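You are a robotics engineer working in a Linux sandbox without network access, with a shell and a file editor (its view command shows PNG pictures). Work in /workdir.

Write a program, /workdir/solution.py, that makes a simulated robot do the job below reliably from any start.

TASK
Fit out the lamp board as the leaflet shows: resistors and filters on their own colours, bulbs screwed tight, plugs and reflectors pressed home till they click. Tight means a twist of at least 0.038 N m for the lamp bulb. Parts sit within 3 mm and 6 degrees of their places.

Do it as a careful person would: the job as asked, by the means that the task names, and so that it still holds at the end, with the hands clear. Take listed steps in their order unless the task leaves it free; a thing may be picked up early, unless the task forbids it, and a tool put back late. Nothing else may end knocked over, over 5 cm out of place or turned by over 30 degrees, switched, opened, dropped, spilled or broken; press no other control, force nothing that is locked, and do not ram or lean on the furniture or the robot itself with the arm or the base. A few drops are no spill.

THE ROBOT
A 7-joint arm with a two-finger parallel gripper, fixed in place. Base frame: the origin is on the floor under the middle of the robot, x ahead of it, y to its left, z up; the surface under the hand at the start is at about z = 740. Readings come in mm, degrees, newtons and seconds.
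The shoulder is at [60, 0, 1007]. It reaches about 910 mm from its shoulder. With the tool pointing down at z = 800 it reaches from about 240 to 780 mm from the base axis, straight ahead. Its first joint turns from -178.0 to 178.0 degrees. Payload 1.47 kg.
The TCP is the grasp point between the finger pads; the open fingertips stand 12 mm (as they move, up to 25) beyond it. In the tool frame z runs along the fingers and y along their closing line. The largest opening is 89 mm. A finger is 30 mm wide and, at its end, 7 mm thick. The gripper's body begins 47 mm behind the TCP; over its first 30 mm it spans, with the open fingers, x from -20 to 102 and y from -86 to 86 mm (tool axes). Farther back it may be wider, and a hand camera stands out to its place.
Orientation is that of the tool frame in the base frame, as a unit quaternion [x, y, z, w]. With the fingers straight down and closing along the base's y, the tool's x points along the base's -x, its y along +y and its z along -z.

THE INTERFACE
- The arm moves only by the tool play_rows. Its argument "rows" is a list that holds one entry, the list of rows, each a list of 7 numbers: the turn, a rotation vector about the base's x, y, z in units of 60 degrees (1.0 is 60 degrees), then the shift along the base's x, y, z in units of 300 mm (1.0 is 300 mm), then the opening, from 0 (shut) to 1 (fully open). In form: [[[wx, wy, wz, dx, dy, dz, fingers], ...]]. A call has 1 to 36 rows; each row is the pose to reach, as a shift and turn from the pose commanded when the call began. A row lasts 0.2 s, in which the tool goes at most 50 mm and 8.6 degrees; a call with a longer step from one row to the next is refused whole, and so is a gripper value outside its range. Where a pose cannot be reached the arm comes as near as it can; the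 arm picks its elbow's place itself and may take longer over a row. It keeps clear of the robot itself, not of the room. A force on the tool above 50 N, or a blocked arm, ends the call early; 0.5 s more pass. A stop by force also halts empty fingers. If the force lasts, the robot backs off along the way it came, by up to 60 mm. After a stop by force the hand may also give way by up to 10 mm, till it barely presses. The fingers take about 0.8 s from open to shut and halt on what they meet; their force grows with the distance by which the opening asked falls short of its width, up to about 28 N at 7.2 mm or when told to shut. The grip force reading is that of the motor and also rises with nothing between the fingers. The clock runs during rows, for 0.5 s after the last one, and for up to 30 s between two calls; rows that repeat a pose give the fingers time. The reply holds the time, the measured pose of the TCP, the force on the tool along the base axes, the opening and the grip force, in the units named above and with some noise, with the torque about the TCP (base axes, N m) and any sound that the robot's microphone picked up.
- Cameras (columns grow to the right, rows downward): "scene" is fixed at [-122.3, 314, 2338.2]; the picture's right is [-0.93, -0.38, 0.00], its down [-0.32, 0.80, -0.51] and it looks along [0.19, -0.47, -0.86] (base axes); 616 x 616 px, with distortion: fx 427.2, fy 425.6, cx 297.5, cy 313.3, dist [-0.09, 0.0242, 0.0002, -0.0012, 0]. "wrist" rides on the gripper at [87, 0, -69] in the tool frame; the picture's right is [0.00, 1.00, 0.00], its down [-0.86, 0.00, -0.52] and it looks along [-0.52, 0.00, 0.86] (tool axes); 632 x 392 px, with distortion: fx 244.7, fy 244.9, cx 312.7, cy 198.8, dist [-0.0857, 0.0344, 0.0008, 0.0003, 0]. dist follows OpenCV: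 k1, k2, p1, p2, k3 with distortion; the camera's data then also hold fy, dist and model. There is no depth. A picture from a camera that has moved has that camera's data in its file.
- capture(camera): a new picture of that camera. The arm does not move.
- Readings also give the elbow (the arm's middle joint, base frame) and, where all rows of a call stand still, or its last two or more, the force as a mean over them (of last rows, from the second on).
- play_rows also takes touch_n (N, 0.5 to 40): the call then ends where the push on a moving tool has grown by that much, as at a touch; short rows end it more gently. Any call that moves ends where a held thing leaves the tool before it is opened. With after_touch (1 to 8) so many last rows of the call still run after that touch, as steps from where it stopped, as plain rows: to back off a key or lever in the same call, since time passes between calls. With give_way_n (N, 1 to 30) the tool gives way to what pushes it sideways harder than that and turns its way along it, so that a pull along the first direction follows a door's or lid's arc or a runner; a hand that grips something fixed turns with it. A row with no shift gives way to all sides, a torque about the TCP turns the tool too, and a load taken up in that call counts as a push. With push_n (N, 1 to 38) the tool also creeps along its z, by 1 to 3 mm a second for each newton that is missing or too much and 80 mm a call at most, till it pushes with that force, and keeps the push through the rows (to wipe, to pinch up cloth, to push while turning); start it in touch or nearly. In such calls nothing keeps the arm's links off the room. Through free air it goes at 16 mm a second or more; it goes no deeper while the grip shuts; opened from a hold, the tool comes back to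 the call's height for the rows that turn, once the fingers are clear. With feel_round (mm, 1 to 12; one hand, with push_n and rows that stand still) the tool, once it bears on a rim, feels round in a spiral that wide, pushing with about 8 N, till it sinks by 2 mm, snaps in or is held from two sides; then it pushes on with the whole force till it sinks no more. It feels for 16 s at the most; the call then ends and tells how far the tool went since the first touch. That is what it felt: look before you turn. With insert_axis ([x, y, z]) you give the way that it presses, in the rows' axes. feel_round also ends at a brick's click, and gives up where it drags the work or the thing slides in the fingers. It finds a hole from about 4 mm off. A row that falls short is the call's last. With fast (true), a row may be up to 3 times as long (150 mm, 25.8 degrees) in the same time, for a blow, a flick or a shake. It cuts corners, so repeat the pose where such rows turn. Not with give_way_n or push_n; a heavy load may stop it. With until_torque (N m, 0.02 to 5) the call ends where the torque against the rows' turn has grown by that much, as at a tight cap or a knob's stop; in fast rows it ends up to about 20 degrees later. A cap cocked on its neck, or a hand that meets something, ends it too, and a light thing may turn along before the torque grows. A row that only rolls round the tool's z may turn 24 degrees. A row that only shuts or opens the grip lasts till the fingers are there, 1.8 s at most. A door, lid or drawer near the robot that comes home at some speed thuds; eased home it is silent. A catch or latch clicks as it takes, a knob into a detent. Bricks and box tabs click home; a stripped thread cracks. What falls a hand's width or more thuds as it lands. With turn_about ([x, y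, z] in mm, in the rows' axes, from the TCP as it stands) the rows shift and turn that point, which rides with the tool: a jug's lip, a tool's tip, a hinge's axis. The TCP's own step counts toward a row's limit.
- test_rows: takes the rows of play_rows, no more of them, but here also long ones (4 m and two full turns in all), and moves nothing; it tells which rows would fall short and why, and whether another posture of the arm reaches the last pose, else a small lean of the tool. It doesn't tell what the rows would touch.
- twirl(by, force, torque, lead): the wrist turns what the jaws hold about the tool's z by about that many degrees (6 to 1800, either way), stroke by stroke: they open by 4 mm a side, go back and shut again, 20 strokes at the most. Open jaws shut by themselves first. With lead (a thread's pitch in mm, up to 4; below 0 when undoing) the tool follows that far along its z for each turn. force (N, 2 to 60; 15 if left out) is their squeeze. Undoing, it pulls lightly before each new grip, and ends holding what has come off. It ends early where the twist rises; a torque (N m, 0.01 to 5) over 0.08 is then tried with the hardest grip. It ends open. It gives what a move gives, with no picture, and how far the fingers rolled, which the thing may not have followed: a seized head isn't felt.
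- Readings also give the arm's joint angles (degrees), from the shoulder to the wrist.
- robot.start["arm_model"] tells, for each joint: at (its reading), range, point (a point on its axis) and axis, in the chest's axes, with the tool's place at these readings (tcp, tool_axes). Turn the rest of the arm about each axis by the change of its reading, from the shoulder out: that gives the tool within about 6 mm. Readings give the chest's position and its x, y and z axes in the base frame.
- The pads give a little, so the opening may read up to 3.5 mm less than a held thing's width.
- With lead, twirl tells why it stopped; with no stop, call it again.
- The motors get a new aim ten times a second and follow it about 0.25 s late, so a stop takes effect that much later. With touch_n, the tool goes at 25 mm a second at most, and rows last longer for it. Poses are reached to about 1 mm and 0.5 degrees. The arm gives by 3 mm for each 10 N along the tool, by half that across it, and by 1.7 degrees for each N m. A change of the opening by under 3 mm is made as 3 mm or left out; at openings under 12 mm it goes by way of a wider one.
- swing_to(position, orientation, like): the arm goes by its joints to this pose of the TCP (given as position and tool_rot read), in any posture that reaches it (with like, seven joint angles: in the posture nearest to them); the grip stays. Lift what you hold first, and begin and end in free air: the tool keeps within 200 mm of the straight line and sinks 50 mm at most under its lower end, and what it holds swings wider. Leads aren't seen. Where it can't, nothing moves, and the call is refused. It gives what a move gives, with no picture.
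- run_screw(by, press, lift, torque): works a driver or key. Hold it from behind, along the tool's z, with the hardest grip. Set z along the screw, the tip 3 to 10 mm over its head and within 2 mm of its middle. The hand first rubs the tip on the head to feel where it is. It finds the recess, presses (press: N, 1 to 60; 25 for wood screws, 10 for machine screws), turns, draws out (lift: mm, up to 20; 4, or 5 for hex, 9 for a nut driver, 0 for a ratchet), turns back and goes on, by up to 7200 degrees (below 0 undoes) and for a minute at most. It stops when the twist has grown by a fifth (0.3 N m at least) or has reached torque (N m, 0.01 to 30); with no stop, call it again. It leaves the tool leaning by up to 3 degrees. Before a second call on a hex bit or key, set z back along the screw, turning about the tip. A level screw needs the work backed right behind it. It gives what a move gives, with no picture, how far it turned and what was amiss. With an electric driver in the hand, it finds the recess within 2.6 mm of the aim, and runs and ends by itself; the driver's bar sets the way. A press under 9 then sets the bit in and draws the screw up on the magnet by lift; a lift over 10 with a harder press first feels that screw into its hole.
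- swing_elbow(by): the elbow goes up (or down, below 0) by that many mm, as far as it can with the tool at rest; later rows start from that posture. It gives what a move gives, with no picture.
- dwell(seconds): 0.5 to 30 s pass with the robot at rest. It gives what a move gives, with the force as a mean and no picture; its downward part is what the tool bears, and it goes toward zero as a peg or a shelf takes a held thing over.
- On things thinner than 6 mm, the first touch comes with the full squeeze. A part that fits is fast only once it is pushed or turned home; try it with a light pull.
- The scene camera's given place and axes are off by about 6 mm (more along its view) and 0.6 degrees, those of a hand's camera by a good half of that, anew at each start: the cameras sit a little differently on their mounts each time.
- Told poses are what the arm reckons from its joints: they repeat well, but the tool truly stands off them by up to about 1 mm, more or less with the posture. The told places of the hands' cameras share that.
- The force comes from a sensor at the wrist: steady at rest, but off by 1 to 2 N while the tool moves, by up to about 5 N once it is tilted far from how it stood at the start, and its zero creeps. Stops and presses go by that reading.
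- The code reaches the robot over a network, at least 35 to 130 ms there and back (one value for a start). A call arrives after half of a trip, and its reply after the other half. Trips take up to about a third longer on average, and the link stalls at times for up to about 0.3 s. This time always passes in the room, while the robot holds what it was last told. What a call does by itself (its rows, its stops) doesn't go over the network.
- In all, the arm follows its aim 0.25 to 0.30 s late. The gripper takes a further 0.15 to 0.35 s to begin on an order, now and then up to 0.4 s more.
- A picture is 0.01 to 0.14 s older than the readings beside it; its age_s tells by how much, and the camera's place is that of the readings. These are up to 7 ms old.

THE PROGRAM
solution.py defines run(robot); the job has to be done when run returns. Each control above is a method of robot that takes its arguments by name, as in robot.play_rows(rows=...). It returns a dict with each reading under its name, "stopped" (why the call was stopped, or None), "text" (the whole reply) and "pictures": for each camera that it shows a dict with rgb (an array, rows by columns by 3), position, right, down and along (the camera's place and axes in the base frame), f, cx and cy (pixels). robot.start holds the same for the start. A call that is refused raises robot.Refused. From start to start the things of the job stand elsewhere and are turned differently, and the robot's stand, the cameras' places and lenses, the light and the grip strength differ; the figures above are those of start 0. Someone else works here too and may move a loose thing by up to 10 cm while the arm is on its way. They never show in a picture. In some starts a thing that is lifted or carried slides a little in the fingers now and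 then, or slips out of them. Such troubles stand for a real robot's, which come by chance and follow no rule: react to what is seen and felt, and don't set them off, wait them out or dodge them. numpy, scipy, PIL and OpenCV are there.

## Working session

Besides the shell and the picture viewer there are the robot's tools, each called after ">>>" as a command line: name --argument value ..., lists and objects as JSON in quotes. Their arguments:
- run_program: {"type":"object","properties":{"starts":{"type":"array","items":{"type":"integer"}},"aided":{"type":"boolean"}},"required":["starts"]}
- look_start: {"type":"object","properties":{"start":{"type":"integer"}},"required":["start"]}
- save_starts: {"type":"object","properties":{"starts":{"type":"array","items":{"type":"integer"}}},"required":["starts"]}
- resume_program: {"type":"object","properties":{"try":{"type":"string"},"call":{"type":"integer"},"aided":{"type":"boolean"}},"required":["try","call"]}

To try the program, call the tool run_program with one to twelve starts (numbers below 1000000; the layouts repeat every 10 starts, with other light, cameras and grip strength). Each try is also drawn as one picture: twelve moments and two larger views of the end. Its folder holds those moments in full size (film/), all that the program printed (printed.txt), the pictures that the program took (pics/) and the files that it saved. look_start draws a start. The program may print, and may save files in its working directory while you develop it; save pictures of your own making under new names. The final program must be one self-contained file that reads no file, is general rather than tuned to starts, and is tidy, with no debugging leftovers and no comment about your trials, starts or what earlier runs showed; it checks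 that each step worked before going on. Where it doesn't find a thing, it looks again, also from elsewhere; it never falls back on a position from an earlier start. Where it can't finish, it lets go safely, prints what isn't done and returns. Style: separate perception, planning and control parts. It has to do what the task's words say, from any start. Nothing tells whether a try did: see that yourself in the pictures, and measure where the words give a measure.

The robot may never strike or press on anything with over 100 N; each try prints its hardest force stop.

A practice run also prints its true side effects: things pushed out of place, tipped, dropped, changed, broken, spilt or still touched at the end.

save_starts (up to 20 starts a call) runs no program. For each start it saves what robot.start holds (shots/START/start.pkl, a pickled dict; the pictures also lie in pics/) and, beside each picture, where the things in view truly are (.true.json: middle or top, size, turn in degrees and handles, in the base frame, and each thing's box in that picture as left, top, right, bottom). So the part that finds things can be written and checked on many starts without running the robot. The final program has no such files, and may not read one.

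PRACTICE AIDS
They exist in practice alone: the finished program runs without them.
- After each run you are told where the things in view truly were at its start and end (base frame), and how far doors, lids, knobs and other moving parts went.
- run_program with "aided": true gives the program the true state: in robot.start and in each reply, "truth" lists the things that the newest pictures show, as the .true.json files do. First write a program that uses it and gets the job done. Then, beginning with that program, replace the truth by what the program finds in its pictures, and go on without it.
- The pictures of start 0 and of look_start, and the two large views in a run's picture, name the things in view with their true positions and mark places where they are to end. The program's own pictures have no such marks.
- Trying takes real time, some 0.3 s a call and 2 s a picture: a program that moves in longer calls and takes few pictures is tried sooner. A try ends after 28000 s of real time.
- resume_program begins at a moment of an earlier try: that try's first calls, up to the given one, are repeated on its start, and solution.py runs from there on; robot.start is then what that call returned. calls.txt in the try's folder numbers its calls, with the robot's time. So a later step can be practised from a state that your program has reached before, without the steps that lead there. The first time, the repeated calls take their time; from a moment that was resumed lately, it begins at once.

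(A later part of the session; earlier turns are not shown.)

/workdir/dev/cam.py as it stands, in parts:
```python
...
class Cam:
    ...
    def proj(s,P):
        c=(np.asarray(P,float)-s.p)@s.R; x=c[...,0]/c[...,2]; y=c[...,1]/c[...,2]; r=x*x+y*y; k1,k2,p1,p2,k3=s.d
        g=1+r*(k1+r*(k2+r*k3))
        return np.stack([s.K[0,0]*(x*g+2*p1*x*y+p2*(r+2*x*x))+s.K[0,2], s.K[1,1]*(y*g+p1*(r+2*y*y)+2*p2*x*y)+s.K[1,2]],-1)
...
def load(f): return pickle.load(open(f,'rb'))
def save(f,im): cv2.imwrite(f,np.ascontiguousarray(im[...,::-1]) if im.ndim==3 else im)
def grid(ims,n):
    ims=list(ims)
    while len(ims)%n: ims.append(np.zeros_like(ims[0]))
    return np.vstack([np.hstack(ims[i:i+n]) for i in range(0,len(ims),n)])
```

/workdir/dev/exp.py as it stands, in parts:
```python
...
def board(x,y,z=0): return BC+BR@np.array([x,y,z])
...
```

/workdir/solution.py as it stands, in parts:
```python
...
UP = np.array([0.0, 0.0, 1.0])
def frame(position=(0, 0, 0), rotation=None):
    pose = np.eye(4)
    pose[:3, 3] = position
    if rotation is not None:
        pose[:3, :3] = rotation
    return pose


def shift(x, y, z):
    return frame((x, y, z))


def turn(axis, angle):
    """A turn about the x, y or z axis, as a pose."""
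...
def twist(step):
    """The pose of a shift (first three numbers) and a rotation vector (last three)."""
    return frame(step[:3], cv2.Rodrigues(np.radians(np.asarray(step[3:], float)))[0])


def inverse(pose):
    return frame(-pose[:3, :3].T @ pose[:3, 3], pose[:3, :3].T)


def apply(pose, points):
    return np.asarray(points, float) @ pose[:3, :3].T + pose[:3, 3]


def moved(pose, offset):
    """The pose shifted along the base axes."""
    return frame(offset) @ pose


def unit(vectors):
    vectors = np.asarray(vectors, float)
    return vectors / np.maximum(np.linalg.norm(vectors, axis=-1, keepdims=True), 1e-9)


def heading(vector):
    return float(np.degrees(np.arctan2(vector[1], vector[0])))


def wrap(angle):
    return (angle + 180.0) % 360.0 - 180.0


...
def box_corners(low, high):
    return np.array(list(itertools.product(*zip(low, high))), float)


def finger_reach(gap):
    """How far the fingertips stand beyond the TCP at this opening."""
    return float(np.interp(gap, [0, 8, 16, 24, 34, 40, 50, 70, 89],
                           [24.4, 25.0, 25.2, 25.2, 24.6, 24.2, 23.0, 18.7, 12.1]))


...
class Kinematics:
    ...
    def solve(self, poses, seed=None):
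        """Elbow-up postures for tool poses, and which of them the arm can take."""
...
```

View /workdir/dev/a.png

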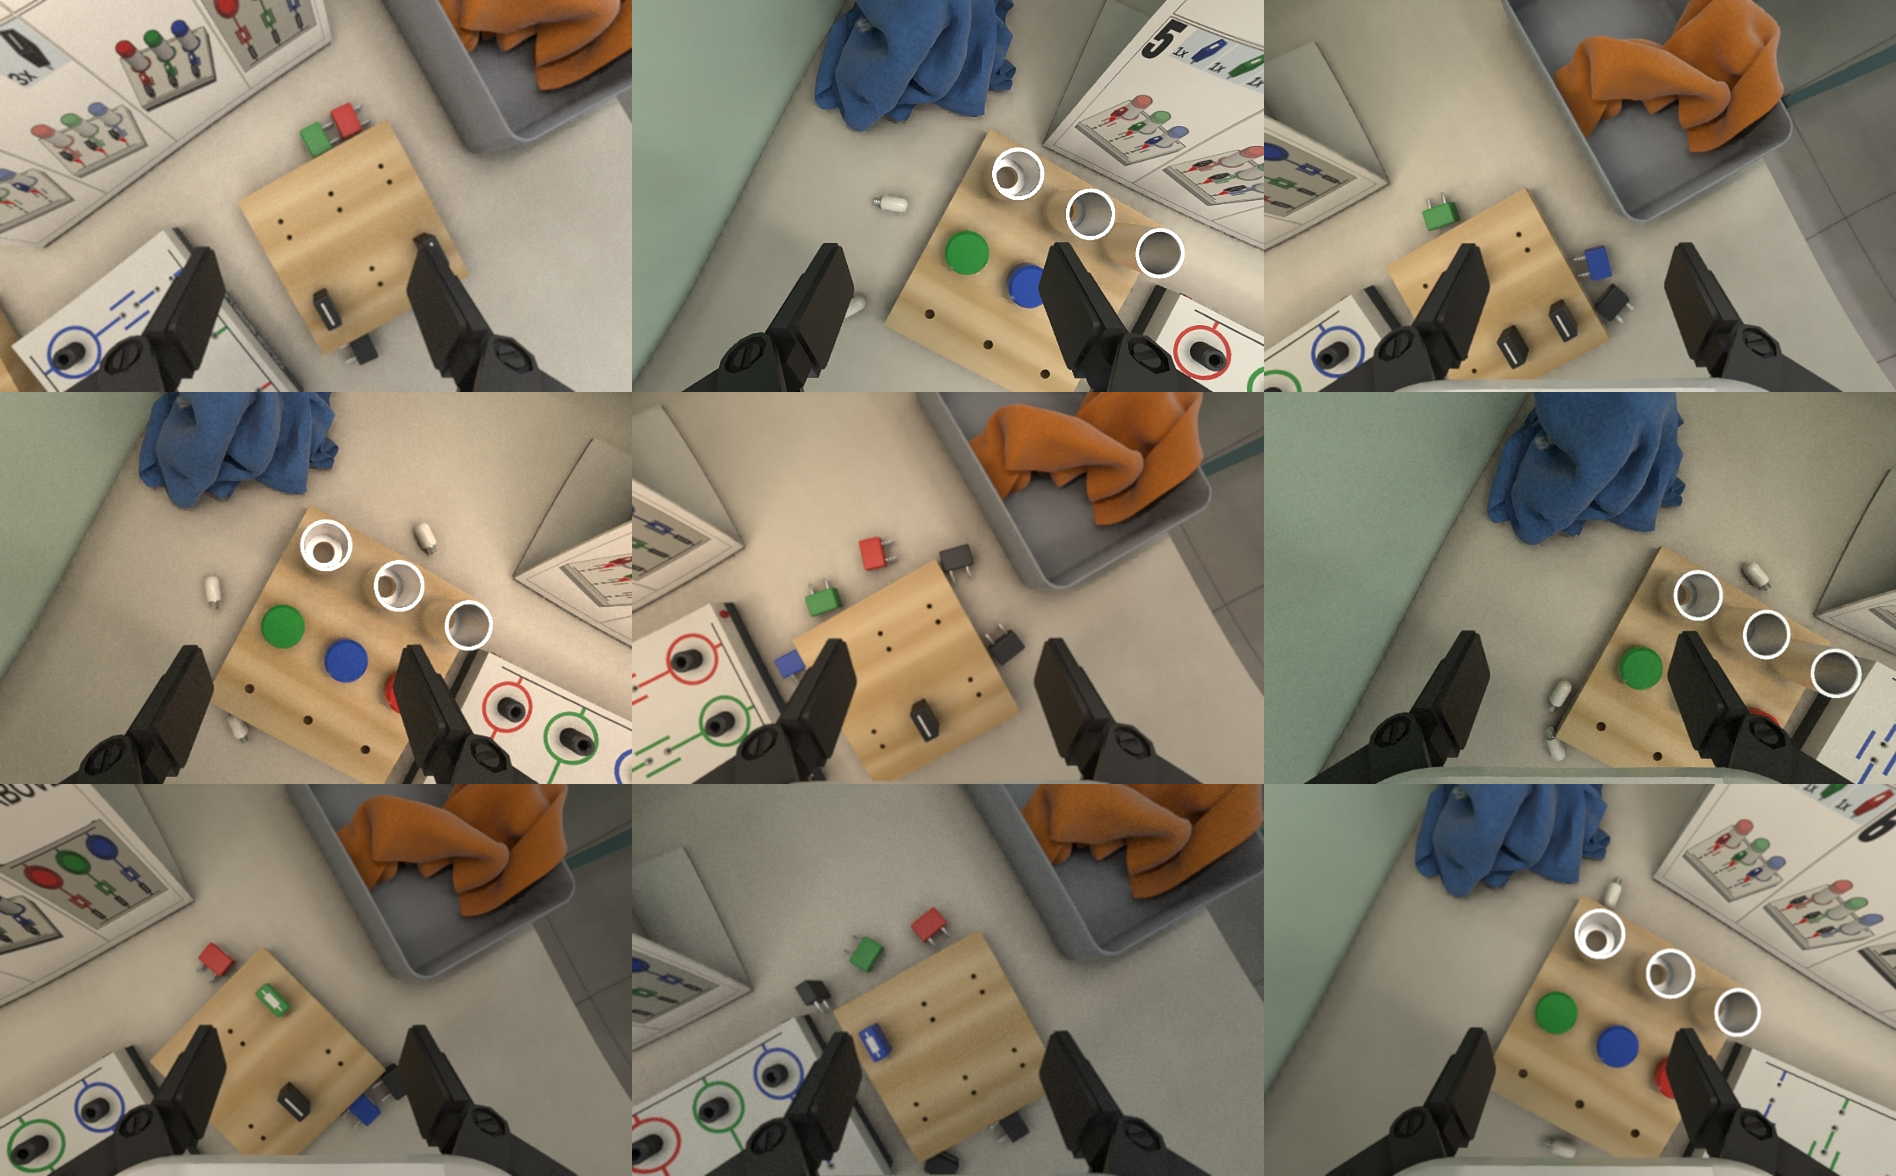

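```bash
cd /workdir; python3 - <<'E'
import sys; sys.path.insert(0,'/workdir/dev')
from cam import *
ims=[]
for s in (10,1,2,3,4,5,6,7,8,9):
    d=load(f'runs/013_start{s}/data.pkl')
    for v in d['views']:
        if v['tag'][0]=='part' and v['tag'][1]=='lamp bulb':
            c=Cam(v['pic']); u=c.proj(np.array(v['tag'][2])); 
            ims.append(cv2.resize(cv2.getRectSubPix(c.rgb,(64,64),tuple(map(float,u))),None,fx=2.5,fy=2.5,interpolation=cv2.INTER_CUBIC))
print(len(ims)); save('dev/a.png',grid(ims,12))
E
```

```text
60
```

View /workdir/dev/a.png

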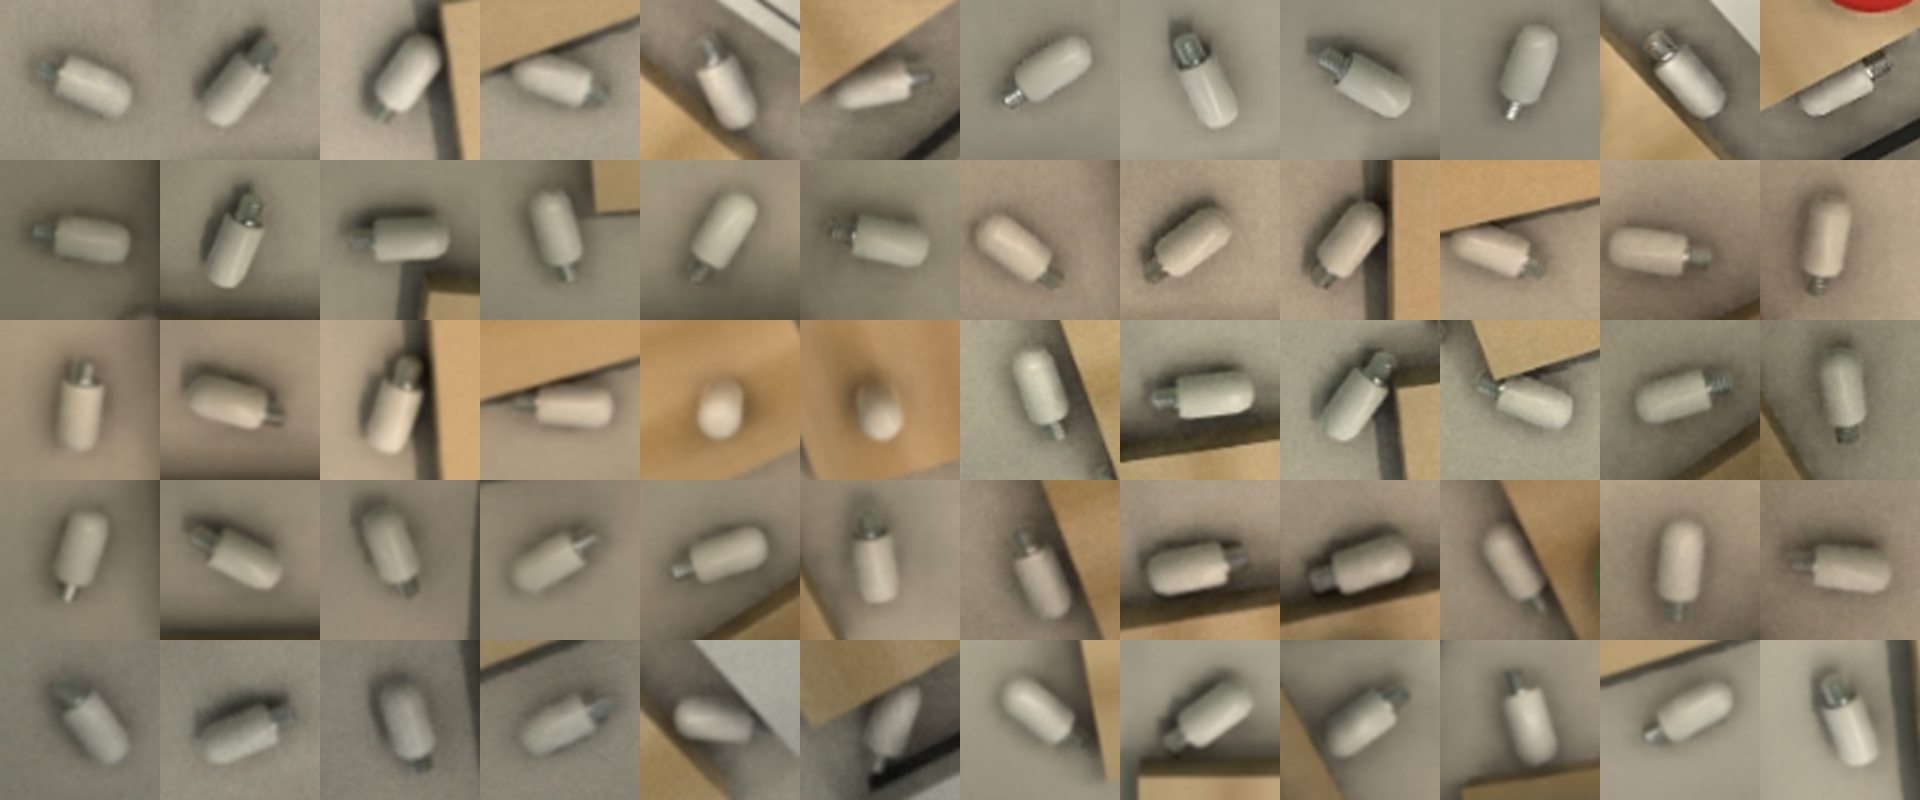

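```bash
cd /workdir
python3 - <<'E'
import sys; sys.path.insert(0,'/workdir/dev')
from cam import *
np.set_printoptions(precision=2,suppress=True,linewidth=200)
import collections
S=collections.defaultdict(list)
for s in (10,1,2,3,4,5,6,7,8,9):
    d=load(f'runs/013_start{s}/data.pkl')
    px=np.concatenate([d['views'][i]['pic']['rgb'][:240].reshape(-1,3) for i in (0,1,6)])
    white=np.median(px,0); print(s,white,[int(np.median(v['pic']['rgb'][200:330,250:380,1])) for v in d['views'][:11]])
    for v in d['views']:
        c=Cam(v['pic'])
        def add(n,P):
            u=c.proj(np.array(P,float))
            if 10<u[0]<620 and 10<u[1]<225 and (np.array(P)-c.p)@c.R[:,2]>50 and np.linalg.norm(np.array(P[:2])-c.p[:2])<170: S[n].append((c.rgb[int(u[1])-1:int(u[1])+2,int(u[0])-1:int(u[0])+2].reshape(-1,3).mean(0)+1)/white)
        for t in d['truth']:
            n=t['name']
            if n.endswith('plug') or 'filter' in n or n=='lamp bulb': add(n,t['centre'])
            if n=='plug rack': add(n,np.array(t['centre'])+[0,30,11])
            if n=='lamp board': add(n,np.array(t['centre'])+[37,37,11])
            if 't-shirt' in n or 'cloth' in n: add(n,t['centre'])
        for P in ((430,0,740),(430,-300,740),(430,300,740),(600,480,740)): add('table',P)
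for n,a in sorted(S.items()):
    a=np.log(np.array(a)); f=np.c_[a[:,1],a[:,0]-a[:,1],a[:,2]-a[:,1]]
    print(f'{n:22s}{len(a):4d} logG',np.percentile(f[:,0],[5,50,95]),' r-g',np.percentile(f[:,1],[5,50,95]),' b-g',np.percentile(f[:,2],[5,50,95]))
E
```

```text
10 [182. 168. 141.] [177, 166, 157, 150, 166, 138, 152, 191, 156, 179, 231]
1 [165. 154. 128.] [169, 162, 162, 159, 174, 151, 148, 177, 185, 181, 212]
2 [162. 150. 121.] [161, 152, 137, 126, 128, 122, 151, 169, 153, 163, 170]
3 [184. 161. 127.] [158, 165, 157, 153, 151, 142, 156, 196, 180, 177, 197]
4 [170. 149. 120.] [150, 147, 144, 137, 146, 126, 149, 189, 167, 161, 192]
5 [158. 148. 122.] [147, 160, 152, 154, 147, 138, 145, 216, 150, 172, 208]
6 [147. 135. 111.] [127, 143, 121, 150, 134, 123, 149, 176, 153, 156, 175]
7 [167. 147. 120.] [147, 159, 160, 156, 154, 142, 143, 190, 158, 152, 173]
8 [136. 129. 110.] [122, 136, 123, 130, 132, 106, 134, 144, 145, 141, 162]
9 [172. 160. 133.] [147, 161, 138, 153, 143, 124, 150, 190, 147, 146, 210]
blue filter             25 logG [-0.82 -0.69  0.05]  r-g [-0.54 -0.42 -0.07]  b-g [0.34 0.84 0.9 ]
blue resistor plug      70 logG [-1.01 -0.7   0.36]  r-g [-0.44 -0.29 -0.05]  b-g [0.16 0.76 0.86]
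blue t-shirt            10 logG [-1.23 -0.72 -0.62]  r-g [-0.48 -0.45 -0.43]  b-g [0.5  0.52 0.53]
green filter            27 logG [-0.29 -0.2   0.12]  r-g [-1.09 -0.96 -0.28]  b-g [-0.71 -0.63 -0.13]
green resistor plug     90 logG [-0.55 -0.14  0.29]  r-g [-0.8  -0.61 -0.13]  b-g [-0.51 -0.39  0.03]
lamp board              40 logG [0.18 0.28 0.37]  r-g [-0.05 -0.04 -0.03]  b-g [0.08 0.09 0.11]
lamp bulb              111 logG [-0.26  0.14  0.3 ]  r-g [-0.06 -0.04 -0.  ]  b-g [0.03 0.07 0.09]
link plug              175 logG [-1.25 -1.   -0.35]  r-g [-0.08 -0.05  0.05]  b-g [-0.03  0.14  0.18]
plug rack               44 logG [-0.13  0.01  0.11]  r-g [0.1  0.12 0.13]  b-g [-0.23 -0.19 -0.15]
red filter              22 logG [-1.31 -0.97 -0.01]  r-g [0.29 1.13 1.37]  b-g [-0.16  0.02  0.12]
red resistor plug       82 logG [-1.18 -0.7  -0.46]  r-g [0.1  0.81 1.04]  b-g [-0.01  0.06  0.09]
table                   93 logG [-0.16  0.01  0.13]  r-g [-0.04 -0.03 -0.02]  b-g [0.03 0.05 0.08]
```

```bash
cd /workdir; cat > dev/src/10_kit.py <<'E'


# ======================================================================================
# Geometry: the kit and the hand
# ======================================================================================

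def block(length, width, low, high):
    return box_corners((-length / 2, -width / 2, low), (length / 2, width / 2, high))


def drum(*sections):
    """The corners of a round body on the z axis, from (radius, height) pairs."""
    return np.vstack([circle(radius, 20) + height * UP for radius, height in sections])


def circle(radius, count):
    angles = np.linspace(0, 2 * np.pi, count, endpoint=False)
    return radius * np.c_[np.cos(angles), np.sin(angles), np.zeros(count)]


def ring_marks(centre, radius, count):
    """Marks are rows of a point on a line and the direction across that line."""
    return np.hstack([centre + circle(radius, count), circle(1, count)])


def line_marks(xs, ys, across):
    return np.array([[x, y, 0, *across, 0] for x in xs for y in ys], float)


@dataclass(frozen=True, eq=False)
class Kind:
    """A kind of thing, made of convex pieces: first its body, then what sticks out of it."""

    name: str
    pieces: list
    rests: list = ()            # (turn about x, turn about y, height) of the ways it can lie
    marks: np.ndarray = None    # lines on it that contrast with their ground
    round: bool = False

    @property
    def body(self):
        return self.pieces[0]

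    @property
    def corners(self):
        return np.vstack(self.pieces)


LANES = (-75.0, 0.0, 75.0)                      # board x of the three circuits
LAMP_Y, RESISTOR_Y, LINK_Y = 56.0, -18.0, -66.0
RING_RADIUS, HOLDER_HEIGHT, PIN_X = 25.75, 12.0, 9.5
RACK_SEATS = [(x, y) for x in (-60.0, 0.0, 60.0) for y in (-45.0, 45.0)]

# The frames of the board and of the racks lie in the middle of their tops.
BOARD = Kind(
    "board",
    [block(240, 200, -32, 0)] + [drum((11, 0), (11, HOLDER_HEIGHT)) + (x, LAMP_Y, 0) for x in LANES],
    marks=np.vstack(
        [ring_marks((x, LAMP_Y, 0), RING_RADIUS, 12) @ np.kron(np.eye(2), np.eye(3)) for x in LANES]
        + [line_marks(LANES, (22, 14, 6, -38, -45, -85), (1, 0))]
        + [line_marks((x - 13, x + 13), (-6, -17, -29), (1, 0)) for x in LANES]
        + [line_marks((-92, -60, -45, -30, -15, 15, 30, 45, 60, 92), (-92, 92), (0, 1))]))
PLUG_RACK = Kind(
    "plug rack", [block(180, 190, -22, 0)],
    marks=np.vstack([line_marks([x], (y - PIN_X, y + PIN_X), across)
                     for x, y in RACK_SEATS for across in ((1, 0), (0, 1))]))
BULB_RACK = Kind("bulb rack", [block(220, 240, -19, 0)])

# A part's frame lies in the middle of its body; its z points up once it is fitted.
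PLUG = Kind("plug",
            [block(34, 16, -12.3, 12.3)]
            + [drum((1.9, -25.3), (1.9, -12.3)) + (x, 0, 0) for x in (-PIN_X, PIN_X)],
            rests=[(90, 0, 8.0), (0, 0, 12.3), (0, 90, 17.0)])
BULB = Kind("bulb",
            [drum((8, -14.1), (8, 8), (6, 12.4), (2.5, 14.1)), drum((4.8, -24.1), (4.8, -14.1))],
            rests=[(90, 0, 8.0), (0, 0, 14.1)], round=True)
FILTER = Kind("filter", [drum((22, -7.5), (22, 7.5)), drum((18, -13.5), (18, -7.5))],
              rests=[(0, 0, 13.5), (180, 0, 7.5), (90, 0, 22.0)], round=True)
REFLECTOR = Kind("reflector", [drum((18.5, -26), (22, 26))], rests=[(0, 0, 26.0)],
                 marks=ring_marks((0, 0, 26), 21, 24), round=True)

COLOURS = ("red", "green", "blue")


@dataclass(eq=False)
class Thing:
    kind: Kind
    colour: str
    pose: np.ndarray
    match: float = 1.0      # how well the pictures bear out the pose, 0 to 1

    def __str__(self):
        return f"{self.colour} {self.kind.name}"

    @property
    def position(self):
        return self.pose[:3, 3]

    @property
    def tilt(self):
        return float(np.degrees(np.arccos(np.clip(self.pose[2, 2], -1, 1))))

    def at(self, pose):
        return Thing(self.kind, self.colour, pose)


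PAD_HALF_WIDTH = 15.0
CAMERA_MOUNT = frame((87, 0, -69), np.array([[0, 1, 0], [-0.856, 0, -0.517], [-0.517, 0, 0.856]]).T)


def finger_pieces(gap):
    """The two fingers with their knuckles, as convex pieces in the tool frame."""
    inner, tip, outer = gap / 2, finger_reach(gap), 55 + 0.36 * gap
    outlines = [
        (PAD_HALF_WIDTH, [(inner, tip), (inner + 7, tip), (inner + 7, tip - 39), (inner, tip - 39)]),
        (8, [(inner + 7, tip - 15), (inner + 13, tip - 19), (inner + 13, tip - 39), (inner + 7, tip - 39)]),
        (17, [(inner + 1, tip - 38), (inner + 18, tip - 38), (outer, -37), (outer, -60), (inner + 1, -60)]),
    ]
    return [np.array([(x, side * y, z) for x in (-half, half) for y, z in outline])
            for half, outline in outlines for side in (-1, 1)]


def hand_pieces(gap):
    """The whole hand: fingers, palm, camera and the body up to the wrist."""
    outer = 55 + 0.36 * gap
    return finger_pieces(gap) + [box_corners((-21, -outer, -85), (21, outer, -46)),
                                 box_corners((20, -24, -115), (104, 24, -71)),
                                 drum((42, -72), (57, -86), (57, -260))]
E
sed -i 's/ @ np.kron(np.eye(2), np.eye(3))//' dev/src/10_kit.py
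cat > dev/src/20_view.py <<'E'


# ======================================================================================
# Perception: pictures
# ======================================================================================

@dataclass
class Eye:
    """What has been learnt about the wrist camera."""

    correction: np.ndarray = field(default_factory=frame)     # from its told to its true pose
    white: np.ndarray = field(default_factory=lambda: np.full(3, 200.0))


def disc(radius):
    return cv2.getStructuringElement(cv2.MORPH_ELLIPSE, (2 * radius + 1, 2 * radius + 1))


def sample(image, pixels):
    """The image at an array of pixel positions of any shape."""
    flat = np.asarray(pixels, np.float32).reshape(-1, 2)
    rows = np.resize(flat, (len(flat) // 1000 + 1, 1000, 2))
    values = cv2.remap(image, rows, None, cv2.INTER_LINEAR, borderMode=cv2.BORDER_REPLICATE)
    return values.reshape(-1, *image.shape[2:])[:len(flat)].reshape(pixels.shape[:-1] + image.shape[2:])


def fill_hull(image, pixels, value):
    hull = cv2.convexHull(np.round(np.clip(pixels, -3000, 3000)).astype(np.int32))
    cv2.fillConvexPoly(image, hull, value)


class View:
    """One wrist picture and the place that it was taken from."""

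    def __init__(self, picture, gap, eye):
        axes = np.array([picture["right"], picture["down"], picture["along"]], float).T
        self.told = frame(picture["position"], Rotation.from_matrix(axes).as_matrix())
        self.rgb, self.gap, self.eye = picture["rgb"], gap, eye
        self.focal = np.array([picture["f"], picture.get("fy", picture["f"])])
        self.centre = np.array([picture["cx"], picture["cy"]])
        self.distortion = picture.get("dist", np.zeros(5))
        self.develop()

    def develop(self):
        """Works out all that depends on what is known of the camera."""
        self.pose = self.told @ self.eye.correction
        self.colours = cv2.GaussianBlur(self.rgb.astype(np.float32), (0, 0), 0.6)
        self.colours /= self.eye.white.astype(np.float32)
        self.images = {}
        covered = np.zeros(self.rgb.shape[:2], np.uint8)
        for piece in finger_pieces(self.gap):
            fill_hull(covered, self.project(apply(self.told @ inverse(CAMERA_MOUNT), piece)), 1)
        covered[[0, -1]] = covered[:, [0, -1]] = covered[-22:] = 1
        self.open = 1 - cv2.dilate(covered, disc(4)).astype(np.float32)

    @property
    def origin(self):
        return self.pose[:3, 3]

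    def project(self, points):
        local = (points - self.origin) @ self.pose[:3, :3]
        depth = np.maximum(local[..., 2], 1.0)
        x, y = np.clip(local[..., 0] / depth, -3, 3), np.clip(local[..., 1] / depth, -3, 3)
        k1, k2, p1, p2, k3 = self.distortion
        r = x * x + y * y
        gain = 1 + r * (k1 + r * (k2 + r * k3))
        return self.centre + self.focal * np.stack([x * gain + 2 * p1 * x * y + p2 * (r + 2 * x * x),
                                                    y * gain + 2 * p2 * x * y + p1 * (r + 2 * y * y)], -1)

    def read(self, name, points):
        """One of the images that likeness() makes, at these points of the room."""
        if name not in self.images:
            self.images[name] = likeness(self.colours, name)
        return sample(self.images[name], self.project(points))

    def sees(self, points, things=()):
        """Which of the points are in the picture and hidden by neither the hand nor the things."""
        seen = sample(self.open, self.project(points)) > 0.5
        for thing in things:
            to_local = inverse(thing.pose)
            start = apply(to_local, self.origin)
            rays = apply(to_local, points) - start + 1e-9
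            for piece in thing.kind.pieces:
                low, high = (piece.min(0) - start) / rays, (piece.max(0) - start) / rays
                enter, leave = np.minimum(low, high).max(-1), np.maximum(low, high).min(-1)
                seen &= (enter > leave) | (enter > 0.99)
        return seen

    def outline(self, corners, count):
        """Points on the silhouette of a convex piece, and the outward directions there."""
        loop = corners[cv2.convexHull(self.project(corners).astype(np.float32), returnPoints=False)[:, 0]]
        edges = np.roll(loop, -1, 0) - loop
        normals = np.cross(edges, unit(loop - self.origin))
        lengths = np.linalg.norm(normals, axis=1)
        ends = np.cumsum(lengths)
        steps = (np.arange(count) + 0.5) * ends[-1] / count
        index = np.searchsorted(ends, steps)
        points = loop[index] + edges[index] * (1 - (ends[index] - steps) / lengths[index])[:, None]
        normals = unit(normals[index])
        return points, normals * np.sign(np.sum(normals * (points - corners.mean(0))))


def likeness(colours, name):
    """An image that is higher on the named colour than around it, by about 1 or more."""
    red, green, blue = cv2.split(colours)
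    darkest, brightest = cv2.min(cv2.min(red, green), blue), cv2.max(cv2.max(red, green), blue)
    if name == "red":
        return np.clip((red - green - 0.8 * np.abs(green - blue)) / (0.1 + 0.2 * red), 0, 1.3)
    if name == "green":
        return np.clip((green - cv2.max(red, blue)) / (0.05 + 0.16 * green), 0, 1.3)
    if name == "blue":
        return np.clip((blue - cv2.max(red, green)) / (0.07 + 0.2 * blue), 0, 1.3)
    if name == "black":
        return np.clip((0.62 - brightest) / 0.25, -0.3, 1.4)
    if name == "wood":
        return np.clip((green - blue) / (0.02 + 0.2 * green), 0, 1.2) * (red < 1.5 * green)
    if name == "white":
        return darkest / 0.08
    if name == "pale spot":
        return np.minimum(cv2.morphologyEx(darkest, cv2.MORPH_TOPHAT, disc(13)) / 0.15, 1)
    if name == "bright line":
        return np.minimum(cv2.morphologyEx(darkest, cv2.MORPH_TOPHAT, disc(4)) / 0.2, 1)
    if name == "dark line":
        return np.minimum(cv2.morphologyEx(darkest, cv2.MORPH_BLACKHAT, disc(5)) / 0.3, 1)
    return colours
E
cat > dev/src/22_fit.py <<'E'


# ======================================================================================
# Perception: fitting a thing's pose to pictures
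# ======================================================================================

ON_LEVEL = [0, 1, 5]            # the shifts and turns that a fit may make
UPRIGHT = [0, 1, 2, 5]
FREE = [0, 1, 2, 3, 4, 5]


def outline_sightings(view, thing, others, reach):
    """Where the picture shows the thing's silhouette.

    Gives the points that should show, the normals of the planes in which the camera sees them,
    how far off these planes they are seen, and how clearly (0 to 1).
    """
    points, normals = view.outline(apply(thing.pose, thing.kind.body), 48)
    shown = view.sees(points + 2 * normals, others) & view.sees(points - 2 * normals, others)
    points, normals = points[shown], normals[shown]
    steps = np.linspace(-reach, reach, 25)
    profiles = view.read(thing.colour, points[:, None] + normals[:, None] * np.r_[steps - 0.8, steps + 0.8][:, None])
    falls = profiles[:, :25] - profiles[:, 25:]
    peaks = falls.max(1, keepdims=True, initial=1e-6)
    weights = np.maximum(falls - 0.6 * peaks, 0) + 1e-9
    return points, normals, weights @ steps / weights.sum(1), np.minimum(peaks[:, 0] / 0.3, 1)


def mark_sightings(view, thing, others, reach):
    """Where the picture shows the lines on the thing; gives the same as outline_sightings."""
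    points = apply(thing.pose, thing.kind.marks[:, :3])
    across = thing.kind.marks[:, 3:] @ thing.pose[:3, :3].T
    reach += 3.5
    shown = view.sees(points + reach * across, others) & view.sees(points - reach * across, others)
    points, across = points[shown], across[shown]
    steps = np.linspace(-reach, reach, 41)
    profiles = view.read("white", points[:, None] + across[:, None] * steps[:, None])
    profiles *= 1 if thing.kind is REFLECTOR else -1
    ground = np.maximum(profiles[:, :14].min(1), profiles[:, -14:].min(1))[:, None]
    if thing.kind is not REFLECTOR:
        ground = np.maximum(profiles[:, :3].mean(1), profiles[:, -3:].mean(1))[:, None]
    peaks = (profiles - ground).max(1, keepdims=True, initial=1e-6)
    weights = np.maximum(profiles - ground - 0.25 * peaks, 0) + 1e-9
    normals = unit(np.cross(np.cross(across, thing.pose[:3, 2]), points - view.origin))
    offsets = weights @ steps / weights.sum(1) * np.sum(normals * across, 1)
    return points, normals, offsets, np.clip(peaks[:, 0] / 1.2 - 0.3, 0, 1)


def sightings(views, thing, others, reach, find=None):
    find = find or (outline_sightings if thing.kind.marks is None else mark_sightings)
    return [np.concatenate(column) for column in zip(*(find(view, thing, others, reach) for view in views))]


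def leverage(points, normals, centre):
    """How far the points move along their normals for each shift, and each turn about centre."""
    return np.hstack([normals, np.radians(np.cross(points - centre, normals))])


def robust_solution(matrix, offsets, clearness, scale):
    """The damped least-squares step that makes up the offsets, with outliers weighted down."""
    step = np.zeros(matrix.shape[1])
    for _ in range(5):
        weighted = matrix.T * clearness / (1 + ((offsets - matrix @ step) / scale) ** 2)
        step = np.linalg.solve(weighted @ matrix + 0.03 * np.eye(len(step)), weighted @ offsets)
    return step


def nudged(pose, step):
    """The pose after a shift along and a turn about the base axes through its own origin."""
    return frame(pose[:3, 3] + step[:3], twist(step)[:3, :3] @ pose[:3, :3])


def refine(views, thing, others, freedom=ON_LEVEL, reaches=(4.5, 3.0, 2.2), find=None):
    """A copy of the thing with its pose fitted to the views, and its match set."""
    others = [other for other in others if other is not thing
              and np.linalg.norm(other.position - thing.position) < 260]
    fitted = thing.at(thing.pose)
    for reach in reaches:
        points, normals, offsets, clearness = sightings(views, fitted, others, reach, find)
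        step = np.zeros(6)
        step[freedom] = robust_solution(leverage(points, normals, fitted.position)[:, freedom],
                                        offsets, clearness, reach / 3)
        fitted.pose = nudged(fitted.pose, step)
    _, _, offsets, clearness = sightings(views, fitted, others, 2.5, find)
    fitted.match = float(np.sum(clearness * np.exp(-(offsets / 1.3) ** 2)) / (len(offsets) + 6))
    return fitted


def calibrate(views, board, others):
    """Finds the camera's true pose on the hand and the board's pose from views of its print.

    The board's height is taken as it is given.
    """
    eye = views[0].eye
    for reach in (4.5, 4.5, 3.0, 2.0, 2.0):
        rows, offsets, clearness = [], [], []
        for view in views:
            points, normals, offset, clear = mark_sightings(view, board, others, reach)
            rows.append(np.hstack([leverage(points, normals, board.position)[:, ON_LEVEL],
                                   -leverage(points, normals, view.origin) @ np.kron(np.eye(2), view.pose[:3, :3])]))
            offsets.append(offset)
            clearness.append(clear)
        step = robust_solution(np.vstack(rows), np.concatenate(offsets), np.concatenate(clearness), reach / 4)
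        board.pose = nudged(board.pose, np.array([step[0], step[1], 0, 0, 0, step[2]]))
        eye.correction = eye.correction @ twist(step[3:])
        for view in views:
            view.develop()
E
cat > dev/src/24_find.py <<'E'


# ======================================================================================
# Perception: finding things
# ======================================================================================

class Grid:
    """Square cells over the part of the table that the arm can work on."""

    LOW, HIGH = np.array([150.0, -640.0]), np.array([990.0, 640.0])

    def __init__(self, cell):
        self.cell = cell
        self.shape = tuple(((self.HIGH - self.LOW) / cell).astype(int)[::-1])

    def points(self, height):
        rows, columns = np.indices(self.shape)
        return np.dstack([self.LOW + self.cell * np.dstack([columns, rows]), np.broadcast_to(height, self.shape)])

    def pixels(self, points):
        return (points[..., :2] - self.LOW) / self.cell


def mosaic(views, name, points, things=()):
    """The mean of an image over the views that see each point; a lone view counts for less."""
    total, count = np.zeros(points.shape[:-1]), np.zeros(points.shape[:-1])
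    for view in views:
        seen = view.sees(points)
        seen[seen] = view.sees(points[seen], things)
        total[seen] += view.read(name, points[seen])
        count += seen
    return (total / (count + 0.3)).astype(np.float32)


def best_overlay(image, grid, spots, weights, yaws):
    """The level pose at which the weighted spots cover the most of a mosaic."""
    half = int(np.linalg.norm(spots, axis=1).max() / grid.cell) + 1
    best = (-np.inf, None)
    for yaw in yaws:
        kernel = np.zeros((2 * half + 1, 2 * half + 1), np.float32)
        cells = np.round(apply(turn("z", yaw), spots) / grid.cell).astype(int) + half
        np.add.at(kernel, (cells[:, 1], cells[:, 0]), weights)
        _, score, _, cell = cv2.minMaxLoc(cv2.filter2D(image, -1, kernel, borderType=cv2.BORDER_CONSTANT))
        if score > best[0]:
            best = (score, shift(*(grid.LOW + grid.cell * np.array(cell)), 0) @ turn("z", yaw))
    return best[1]


def find_board(views, table, others=()):
    grid, top = Grid(3.0), table - BOARD.body[:, 2].min()
    ink = cv2.GaussianBlur(mosaic(views, "dark line", grid.points(top)), (0, 0), 0.8)
    points, across = BOARD.marks[:, :3], BOARD.marks[:, 3:]
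    pose = best_overlay(ink, grid, np.vstack([points, points + 7 * across, points - 7 * across]),
                        np.repeat([1, -0.5, -0.5], len(points)), np.arange(0, 360, 3))
    return refine(views, Thing(BOARD, "white", moved(pose, top * UP)), others, reaches=(4.5, 4.5, 3.0))


def paper_white(views, board):
    """The colour that the board's blank paper has in the pictures."""
    blank = apply(board.pose, line_marks((-37, 37), range(-80, 20, 10), (1, 0))[:, :3])
    return np.median(np.vstack([sample(view.rgb, view.project(blank[view.sees(blank)])) for view in views]), 0)


def lane_colours(views, board):
    """The colour of each lane, read from the rings round the lamp holders."""
    rings = np.array([apply(board.pose, circle(RING_RADIUS, 24) + (x, LAMP_Y, 0)) for x in LANES])
    shares = {colour: mosaic(views, colour, rings).mean(1) for colour in COLOURS}
    return max(itertools.permutations(COLOURS),
               key=lambda order: sum(shares[colour][lane] for lane, colour in enumerate(order)))


def find_rack(views, kind, table, others):
    grid, top = Grid(4.0), table - kind.body[:, 2].min()
    points = grid.points(top)
    wood = mosaic(views, "wood", points)
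    for other in others:
        if other.kind in (BOARD, PLUG_RACK, BULB_RACK):
            wood[covers(other, points, 4.0)] = 0
    half = kind.body.max(0)
    spots = line_marks(np.arange(-140, 141, 4), np.arange(-140, 141, 4), (1, 0))[:, :3]
    outside = (np.abs(spots) - half)[:, :2].max(1)
    near = outside < 16
    pose = best_overlay(wood - 0.5, grid, spots[near], np.where(outside[near] < 0, 1.0, -1.0), np.arange(0, 90, 3))
    fits = [refine(views, Thing(kind, "wood", moved(pose, top * UP) @ turn("z", yaw)), others,
                   reaches=(12, 8, 4, 3), find=outline_sightings) for yaw in (0, 90)]
    if kind.marks is not None:
        fits = [refine(views, fit, others) for fit in fits]
    return max(fits, key=lambda fit: fit.match)


def covers(thing, points, margin=0.0):
    """Which points lie over or under the body of a level thing."""
    local = apply(inverse(thing.pose), points)[..., :2]
    return np.all(np.abs(local) < thing.kind.body.max(0)[:2] + margin, axis=-1)
E
cat > dev/build.py <<'E'
import glob,sys
src=''.join(open(f).read() for f in sorted(glob.glob('/workdir/dev/src/*.py')))
extra=''.join(open(f).read() for f in sys.argv[1:])
open('/workdir/dev/lib.py','w').write(src)
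open('/workdir/solution.py','w').write(src+extra)
E
cat > dev/data.py <<'E'
import sys,pickle,time; sys.path.insert(0,'/workdir/dev')
import glob
exec(''.join(open(f).read() for f in sorted(glob.glob('/workdir/dev/src/*.py'))))
from cam import load,save,grid as tile
np.set_printoptions(precision=2,suppress=True,linewidth=200)
STARTS=(10,1,2,3,4,5,6,7,8,9)
def dataset(s,run='013'):
    d=load(f'/workdir/runs/{run}_start{s}/data.pkl'); eye=Eye(); views=[]
    for v in d['views']:
        w=View(v['pic'],v['reading']['finger_gap'],eye); w.tag=v['tag']
        if views and np.linalg.norm(views[-1].origin-w.origin)<1: continue
        views.append(w)
    return views,d['truth'],eye
def yaw_of(p): return heading(p[:3,0])
def draw(view,things,scale=1,pieces=True):
    im=cv2.resize(view.rgb,None,fx=scale,fy=scale,interpolation=cv2.INTER_CUBIC)
    for t in things:
        for k,p in enumerate(t.kind.pieces):
            px=(view.project(apply(t.pose,p))+.5)*scale-.5
            cv2.polylines(im,[cv2.convexHull((np.clip(px,-3000,6000)*8).astype(np.int32))],True,(255,0,255) if k==0 else (0,255,255),1,cv2.LINE_AA,3)
    return im
E
cat > dev/p1.py <<'E'
from data import *
for s in STARTS:
    views,truth,eye=dataset(s); t0=time.time()
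    sv=[v for v in views if v.tag=='survey']; bv=[v for v in views if v.tag=='board']
    b=find_board(sv,740.); m0=b.match; t1=time.time()
    eye.white=paper_white(sv+bv,b)
    calibrate(bv,b,[]); 
    for v in views: v.develop()
    t2=time.time()
    T={t['name']:t for t in truth}
    def err(t,name):
        r=T.get(name); 
        return f"{t.position[:2]-r['centre'][:2]} {wrap(yaw_of(t.pose)-r['yaw']):.1f} m{t.match:.2f}" if r else f'? {t.position} {yaw_of(t.pose):.1f} m{t.match:.2f}'
    per=np.array([refine([v],b,[]).position[:2]-b.position[:2] for v in views if v.sees(apply(b.pose,BOARD.marks[:,:3])).sum()>50])
    br=find_rack(sv+bv,BULB_RACK,740.,[b]); pr=find_rack(sv+bv,PLUG_RACK,740.,[b,br]); t3=time.time()
    print(s,'board',err(b,'lamp board'),lane_colours(bv,b),'corr',eye.correction[:3,3],Rotation.from_matrix(eye.correction[:3,:3]).as_rotvec(degrees=True),'spread',per.std(0),len(per))
    print('    ',err(br,'bulb rack'),'|',err(pr,'plug rack'),np.diff([t0,t1,t2,t3]))
E
cd dev; python3 p1.py
```

```text
10 board [-0.42 -0.46] 1.7 m0.58 ('red', 'green', 'blue') corr [-3.85 -0.71  2.73] [-0.06  0.76 -1.07] spread [2.87 0.81] 9
     ? [618.59 164.84 759.  ] 91.3 m0.39 | ? [ 605.76 -347.26  762.  ] 91.3 m0.31 [0.72 0.18 0.47]
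1 board [ 0.6  -1.74] 1.2 m0.45 ('red', 'green', 'blue') corr [-1.94  1.3   4.9 ] [-0.05  0.37 -0.96] spread [2.31 0.66] 7
     [-4.99  0.01] -178.8 m0.38 | [ 5.06 -2.1 ] -179.0 m0.36 [0.73 0.17 0.46]
2 board [ 0.4  -0.46] 0.9 m0.59 ('red', 'green', 'blue') corr [-1.77 -0.48 -2.08] [-0.11  0.66 -0.27] spread [1.32 0.59] 9
     [-1.41  0.74] -179.6 m0.43 | [ 2.01 -0.85] -179.7 m0.38 [0.82 0.19 0.46]
3 board [0.08 0.83] 0.9 m0.27 ('red', 'green', 'blue') corr [ 2.1  -3.81  1.79] [ 0.16  0.89 -0.94] spread [3.39 1.84] 10
     [-5.73  2.31] -179.2 m0.44 | [-1.58 -0.92] -179.1 m0.25 [0.74 0.18 0.51]
4 board [-0.36 -0.84] 2.2 m0.82 ('red', 'green', 'blue') corr [-4.01 -0.8  -0.5 ] [ 0.16  1.1  -1.45] spread [3.47 1.69] 9
     ? [ 622.79 -231.65  759.  ] 91.4 m0.12 | ? [592.   285.56 762.  ] 89.8 m0.01 [0.74 0.19 0.46]
5 board [-1.25 -0.76] 0.2 m0.74 ('red', 'green', 'blue') corr [-1.1   1.76  0.53] [ 0.1   0.01 -0.29] spread [0.52 0.42] 9
     [-1.33  0.03] 179.8 m0.52 | [-0.26 -1.33] -179.8 m0.45 [0.76 0.17 0.48]
6 board [-0.46  0.09] 1.8 m0.34 ('red', 'green', 'blue') corr [-4.82 -0.18 -3.97] [-0.31  1.5  -2.02] spread [2.52 3.1 ] 9
     [-10.8    2.97] -177.8 m0.34 | [-3.98 -2.33] -178.2 m0.20 [0.77 0.18 0.48]
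7 board [-0.02  0.5 ] -0.1 m0.51 ('red', 'green', 'blue') corr [ 0.4  -1.43  3.46] [ 0.47 -0.12  0.67] spread [0.67 0.5 ] 8
     [0.15 1.47] 179.9 m0.59 | [-0.33  0.16] -180.0 m0.58 [0.73 0.17 0.46]
8 board [ 0.66 -2.32] -0.8 m0.60 ('red', 'green', 'blue') corr [-2.06 -1.24 -0.28] [0.3  0.03 0.74] spread [1.33 1.04] 10
     [ 2.82 -2.15] 179.4 m0.44 | [-2.54 -3.51] 179.5 m0.43 [0.72 0.17 0.45]
9 board [ 0.89 -0.77] -2.4 m0.35 ('red', 'green', 'blue') corr [ 3.94 -2.03 -5.12] [-0.4  -1.5   2.02] spread [3.32 2.53] 11
     [-1.56 -0.68] 177.5 m0.24 | [-10.19  -1.39] 177.3 m0.37 [0.71 0.17 0.47]
```

```bash
cd /workdir/dev; sed -i 's/calibrate(bv,b,\[\]); /calibrate(sv+bv,b,[]);/' p1.py; python3 p1.py; cat > p2.py <<'E'
from data import *
ims=[]
for s in (4,8):
    views,truth,eye=dataset(s)
    sv=[v for v in views if v.tag=='survey']; bv=[v for v in views if v.tag=='board']
    b=find_board(sv,740.); eye.white=paper_white(sv+bv,b); calibrate(sv+bv,b,[])
    g=Grid(2.)
    for n,z in (('wood',760),('dark line',772)): ims.append((np.clip(mosaic(sv+bv,n,g.points(z)),0,1)*255).astype(np.uint8))
save('a.png',tile(ims,4))
E
python3 p2.py
```

```text
10 board [-0.4  -0.43] 0.3 m0.58 ('red', 'green', 'blue') corr [-1.3  -1.18  2.63] [-0.18  0.09  0.16] spread [0.12 0.17] 9
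     ? [624.38 163.26 759.  ] 90.1 m0.54 | ? [ 599.66 -347.86  762.  ] 89.9 m0.66 [0.71 0.26 0.45]
1 board [ 0.67 -1.75] 0.1 m0.45 ('red', 'green', 'blue') corr [0.88 0.68 5.08] [-0.21 -0.38  0.01] spread [0.24 0.18] 7
     [ 0.48 -0.65] 180.0 m0.63 | [ 0.18 -2.26] 179.9 m0.85 [0.69 0.26 0.4 ]
2 board [ 0.51 -0.42] 0.4 m0.59 ('red', 'green', 'blue') corr [-1.   -1.   -1.88] [-0.25  0.47  0.18] spread [0.3  0.27] 9
     [ 0.42 -0.03] -179.9 m0.59 | [ 0.43 -1.08] 180.0 m0.48 [0.66 0.27 0.47]
3 board [0.23 0.82] -0.3 m0.27 ('red', 'green', 'blue') corr [ 4.24 -4.04  1.96] [0.06 0.33 0.06] spread [0.21 0.14] 9
     [-0.52  1.65] 180.0 m0.59 | [-0.02  0.59] 180.0 m0.62 [0.73 0.29 0.47]
4 board [-0.32 -0.78] 0.4 m0.82 ('red', 'green', 'blue') corr [-0.32 -1.1  -0.24] [0.08 0.15 0.18] spread [0.17 0.15] 8
     ? [ 613.85 -219.79  759.  ] 179.8 m0.24 | ? [596.75 276.55 762.  ] 177.2 m0.04 [0.71 0.27 0.41]
5 board [-1.08 -0.75] -0.1 m0.74 ('red', 'green', 'blue') corr [-0.46  1.83  0.52] [ 0.09 -0.14 -0.07] spread [0.25 0.24] 9
     [-0.7  -0.07] 179.8 m0.61 | [-0.71 -1.18] -180.0 m0.49 [0.68 0.27 0.44]
6 board [-0.28  0.12] -0.5 m0.34 ('red', 'green', 'blue') corr [ 0.   -0.67 -3.76] [-0.43  0.27 -0.12] spread [0.28 0.12] 9
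     [-0.79  1.21] 180.0 m0.54 | [-0.94  0.73] -179.8 m0.50 [0.7  0.29 0.49]
7 board [0.05 0.5 ] 0.2 m0.51 ('red', 'green', 'blue') corr [-0.2  -1.69  3.56] [0.39 0.05 0.38] spread [0.07 0.19] 8
     [-0.46  1.5 ] 180.0 m0.58 | [0.03 0.29] -180.0 m0.73 [0.71 0.28 0.44]
8 board [ 0.78 -2.33] -0.2 m0.60 ('red', 'green', 'blue') corr [-2.78 -1.34 -0.24] [0.26 0.22 0.16] spread [0.16 0.15] 10
     [ 1.36 -1.65] 179.7 m0.57 | [ 0.15 -2.62] 179.8 m0.67 [0.69 0.26 0.45]
9 board [ 1.1  -0.74] 0.1 m0.35 ('red', 'green', 'blue') corr [-1.01 -2.74 -5.05] [-0.59 -0.24 -0.14] spread [0.26 0.17] 11
     [0.97 0.1 ] 179.9 m0.57 | [ 0.97 -1.08] 179.9 m0.73 [0.7  0.27 0.47]
```

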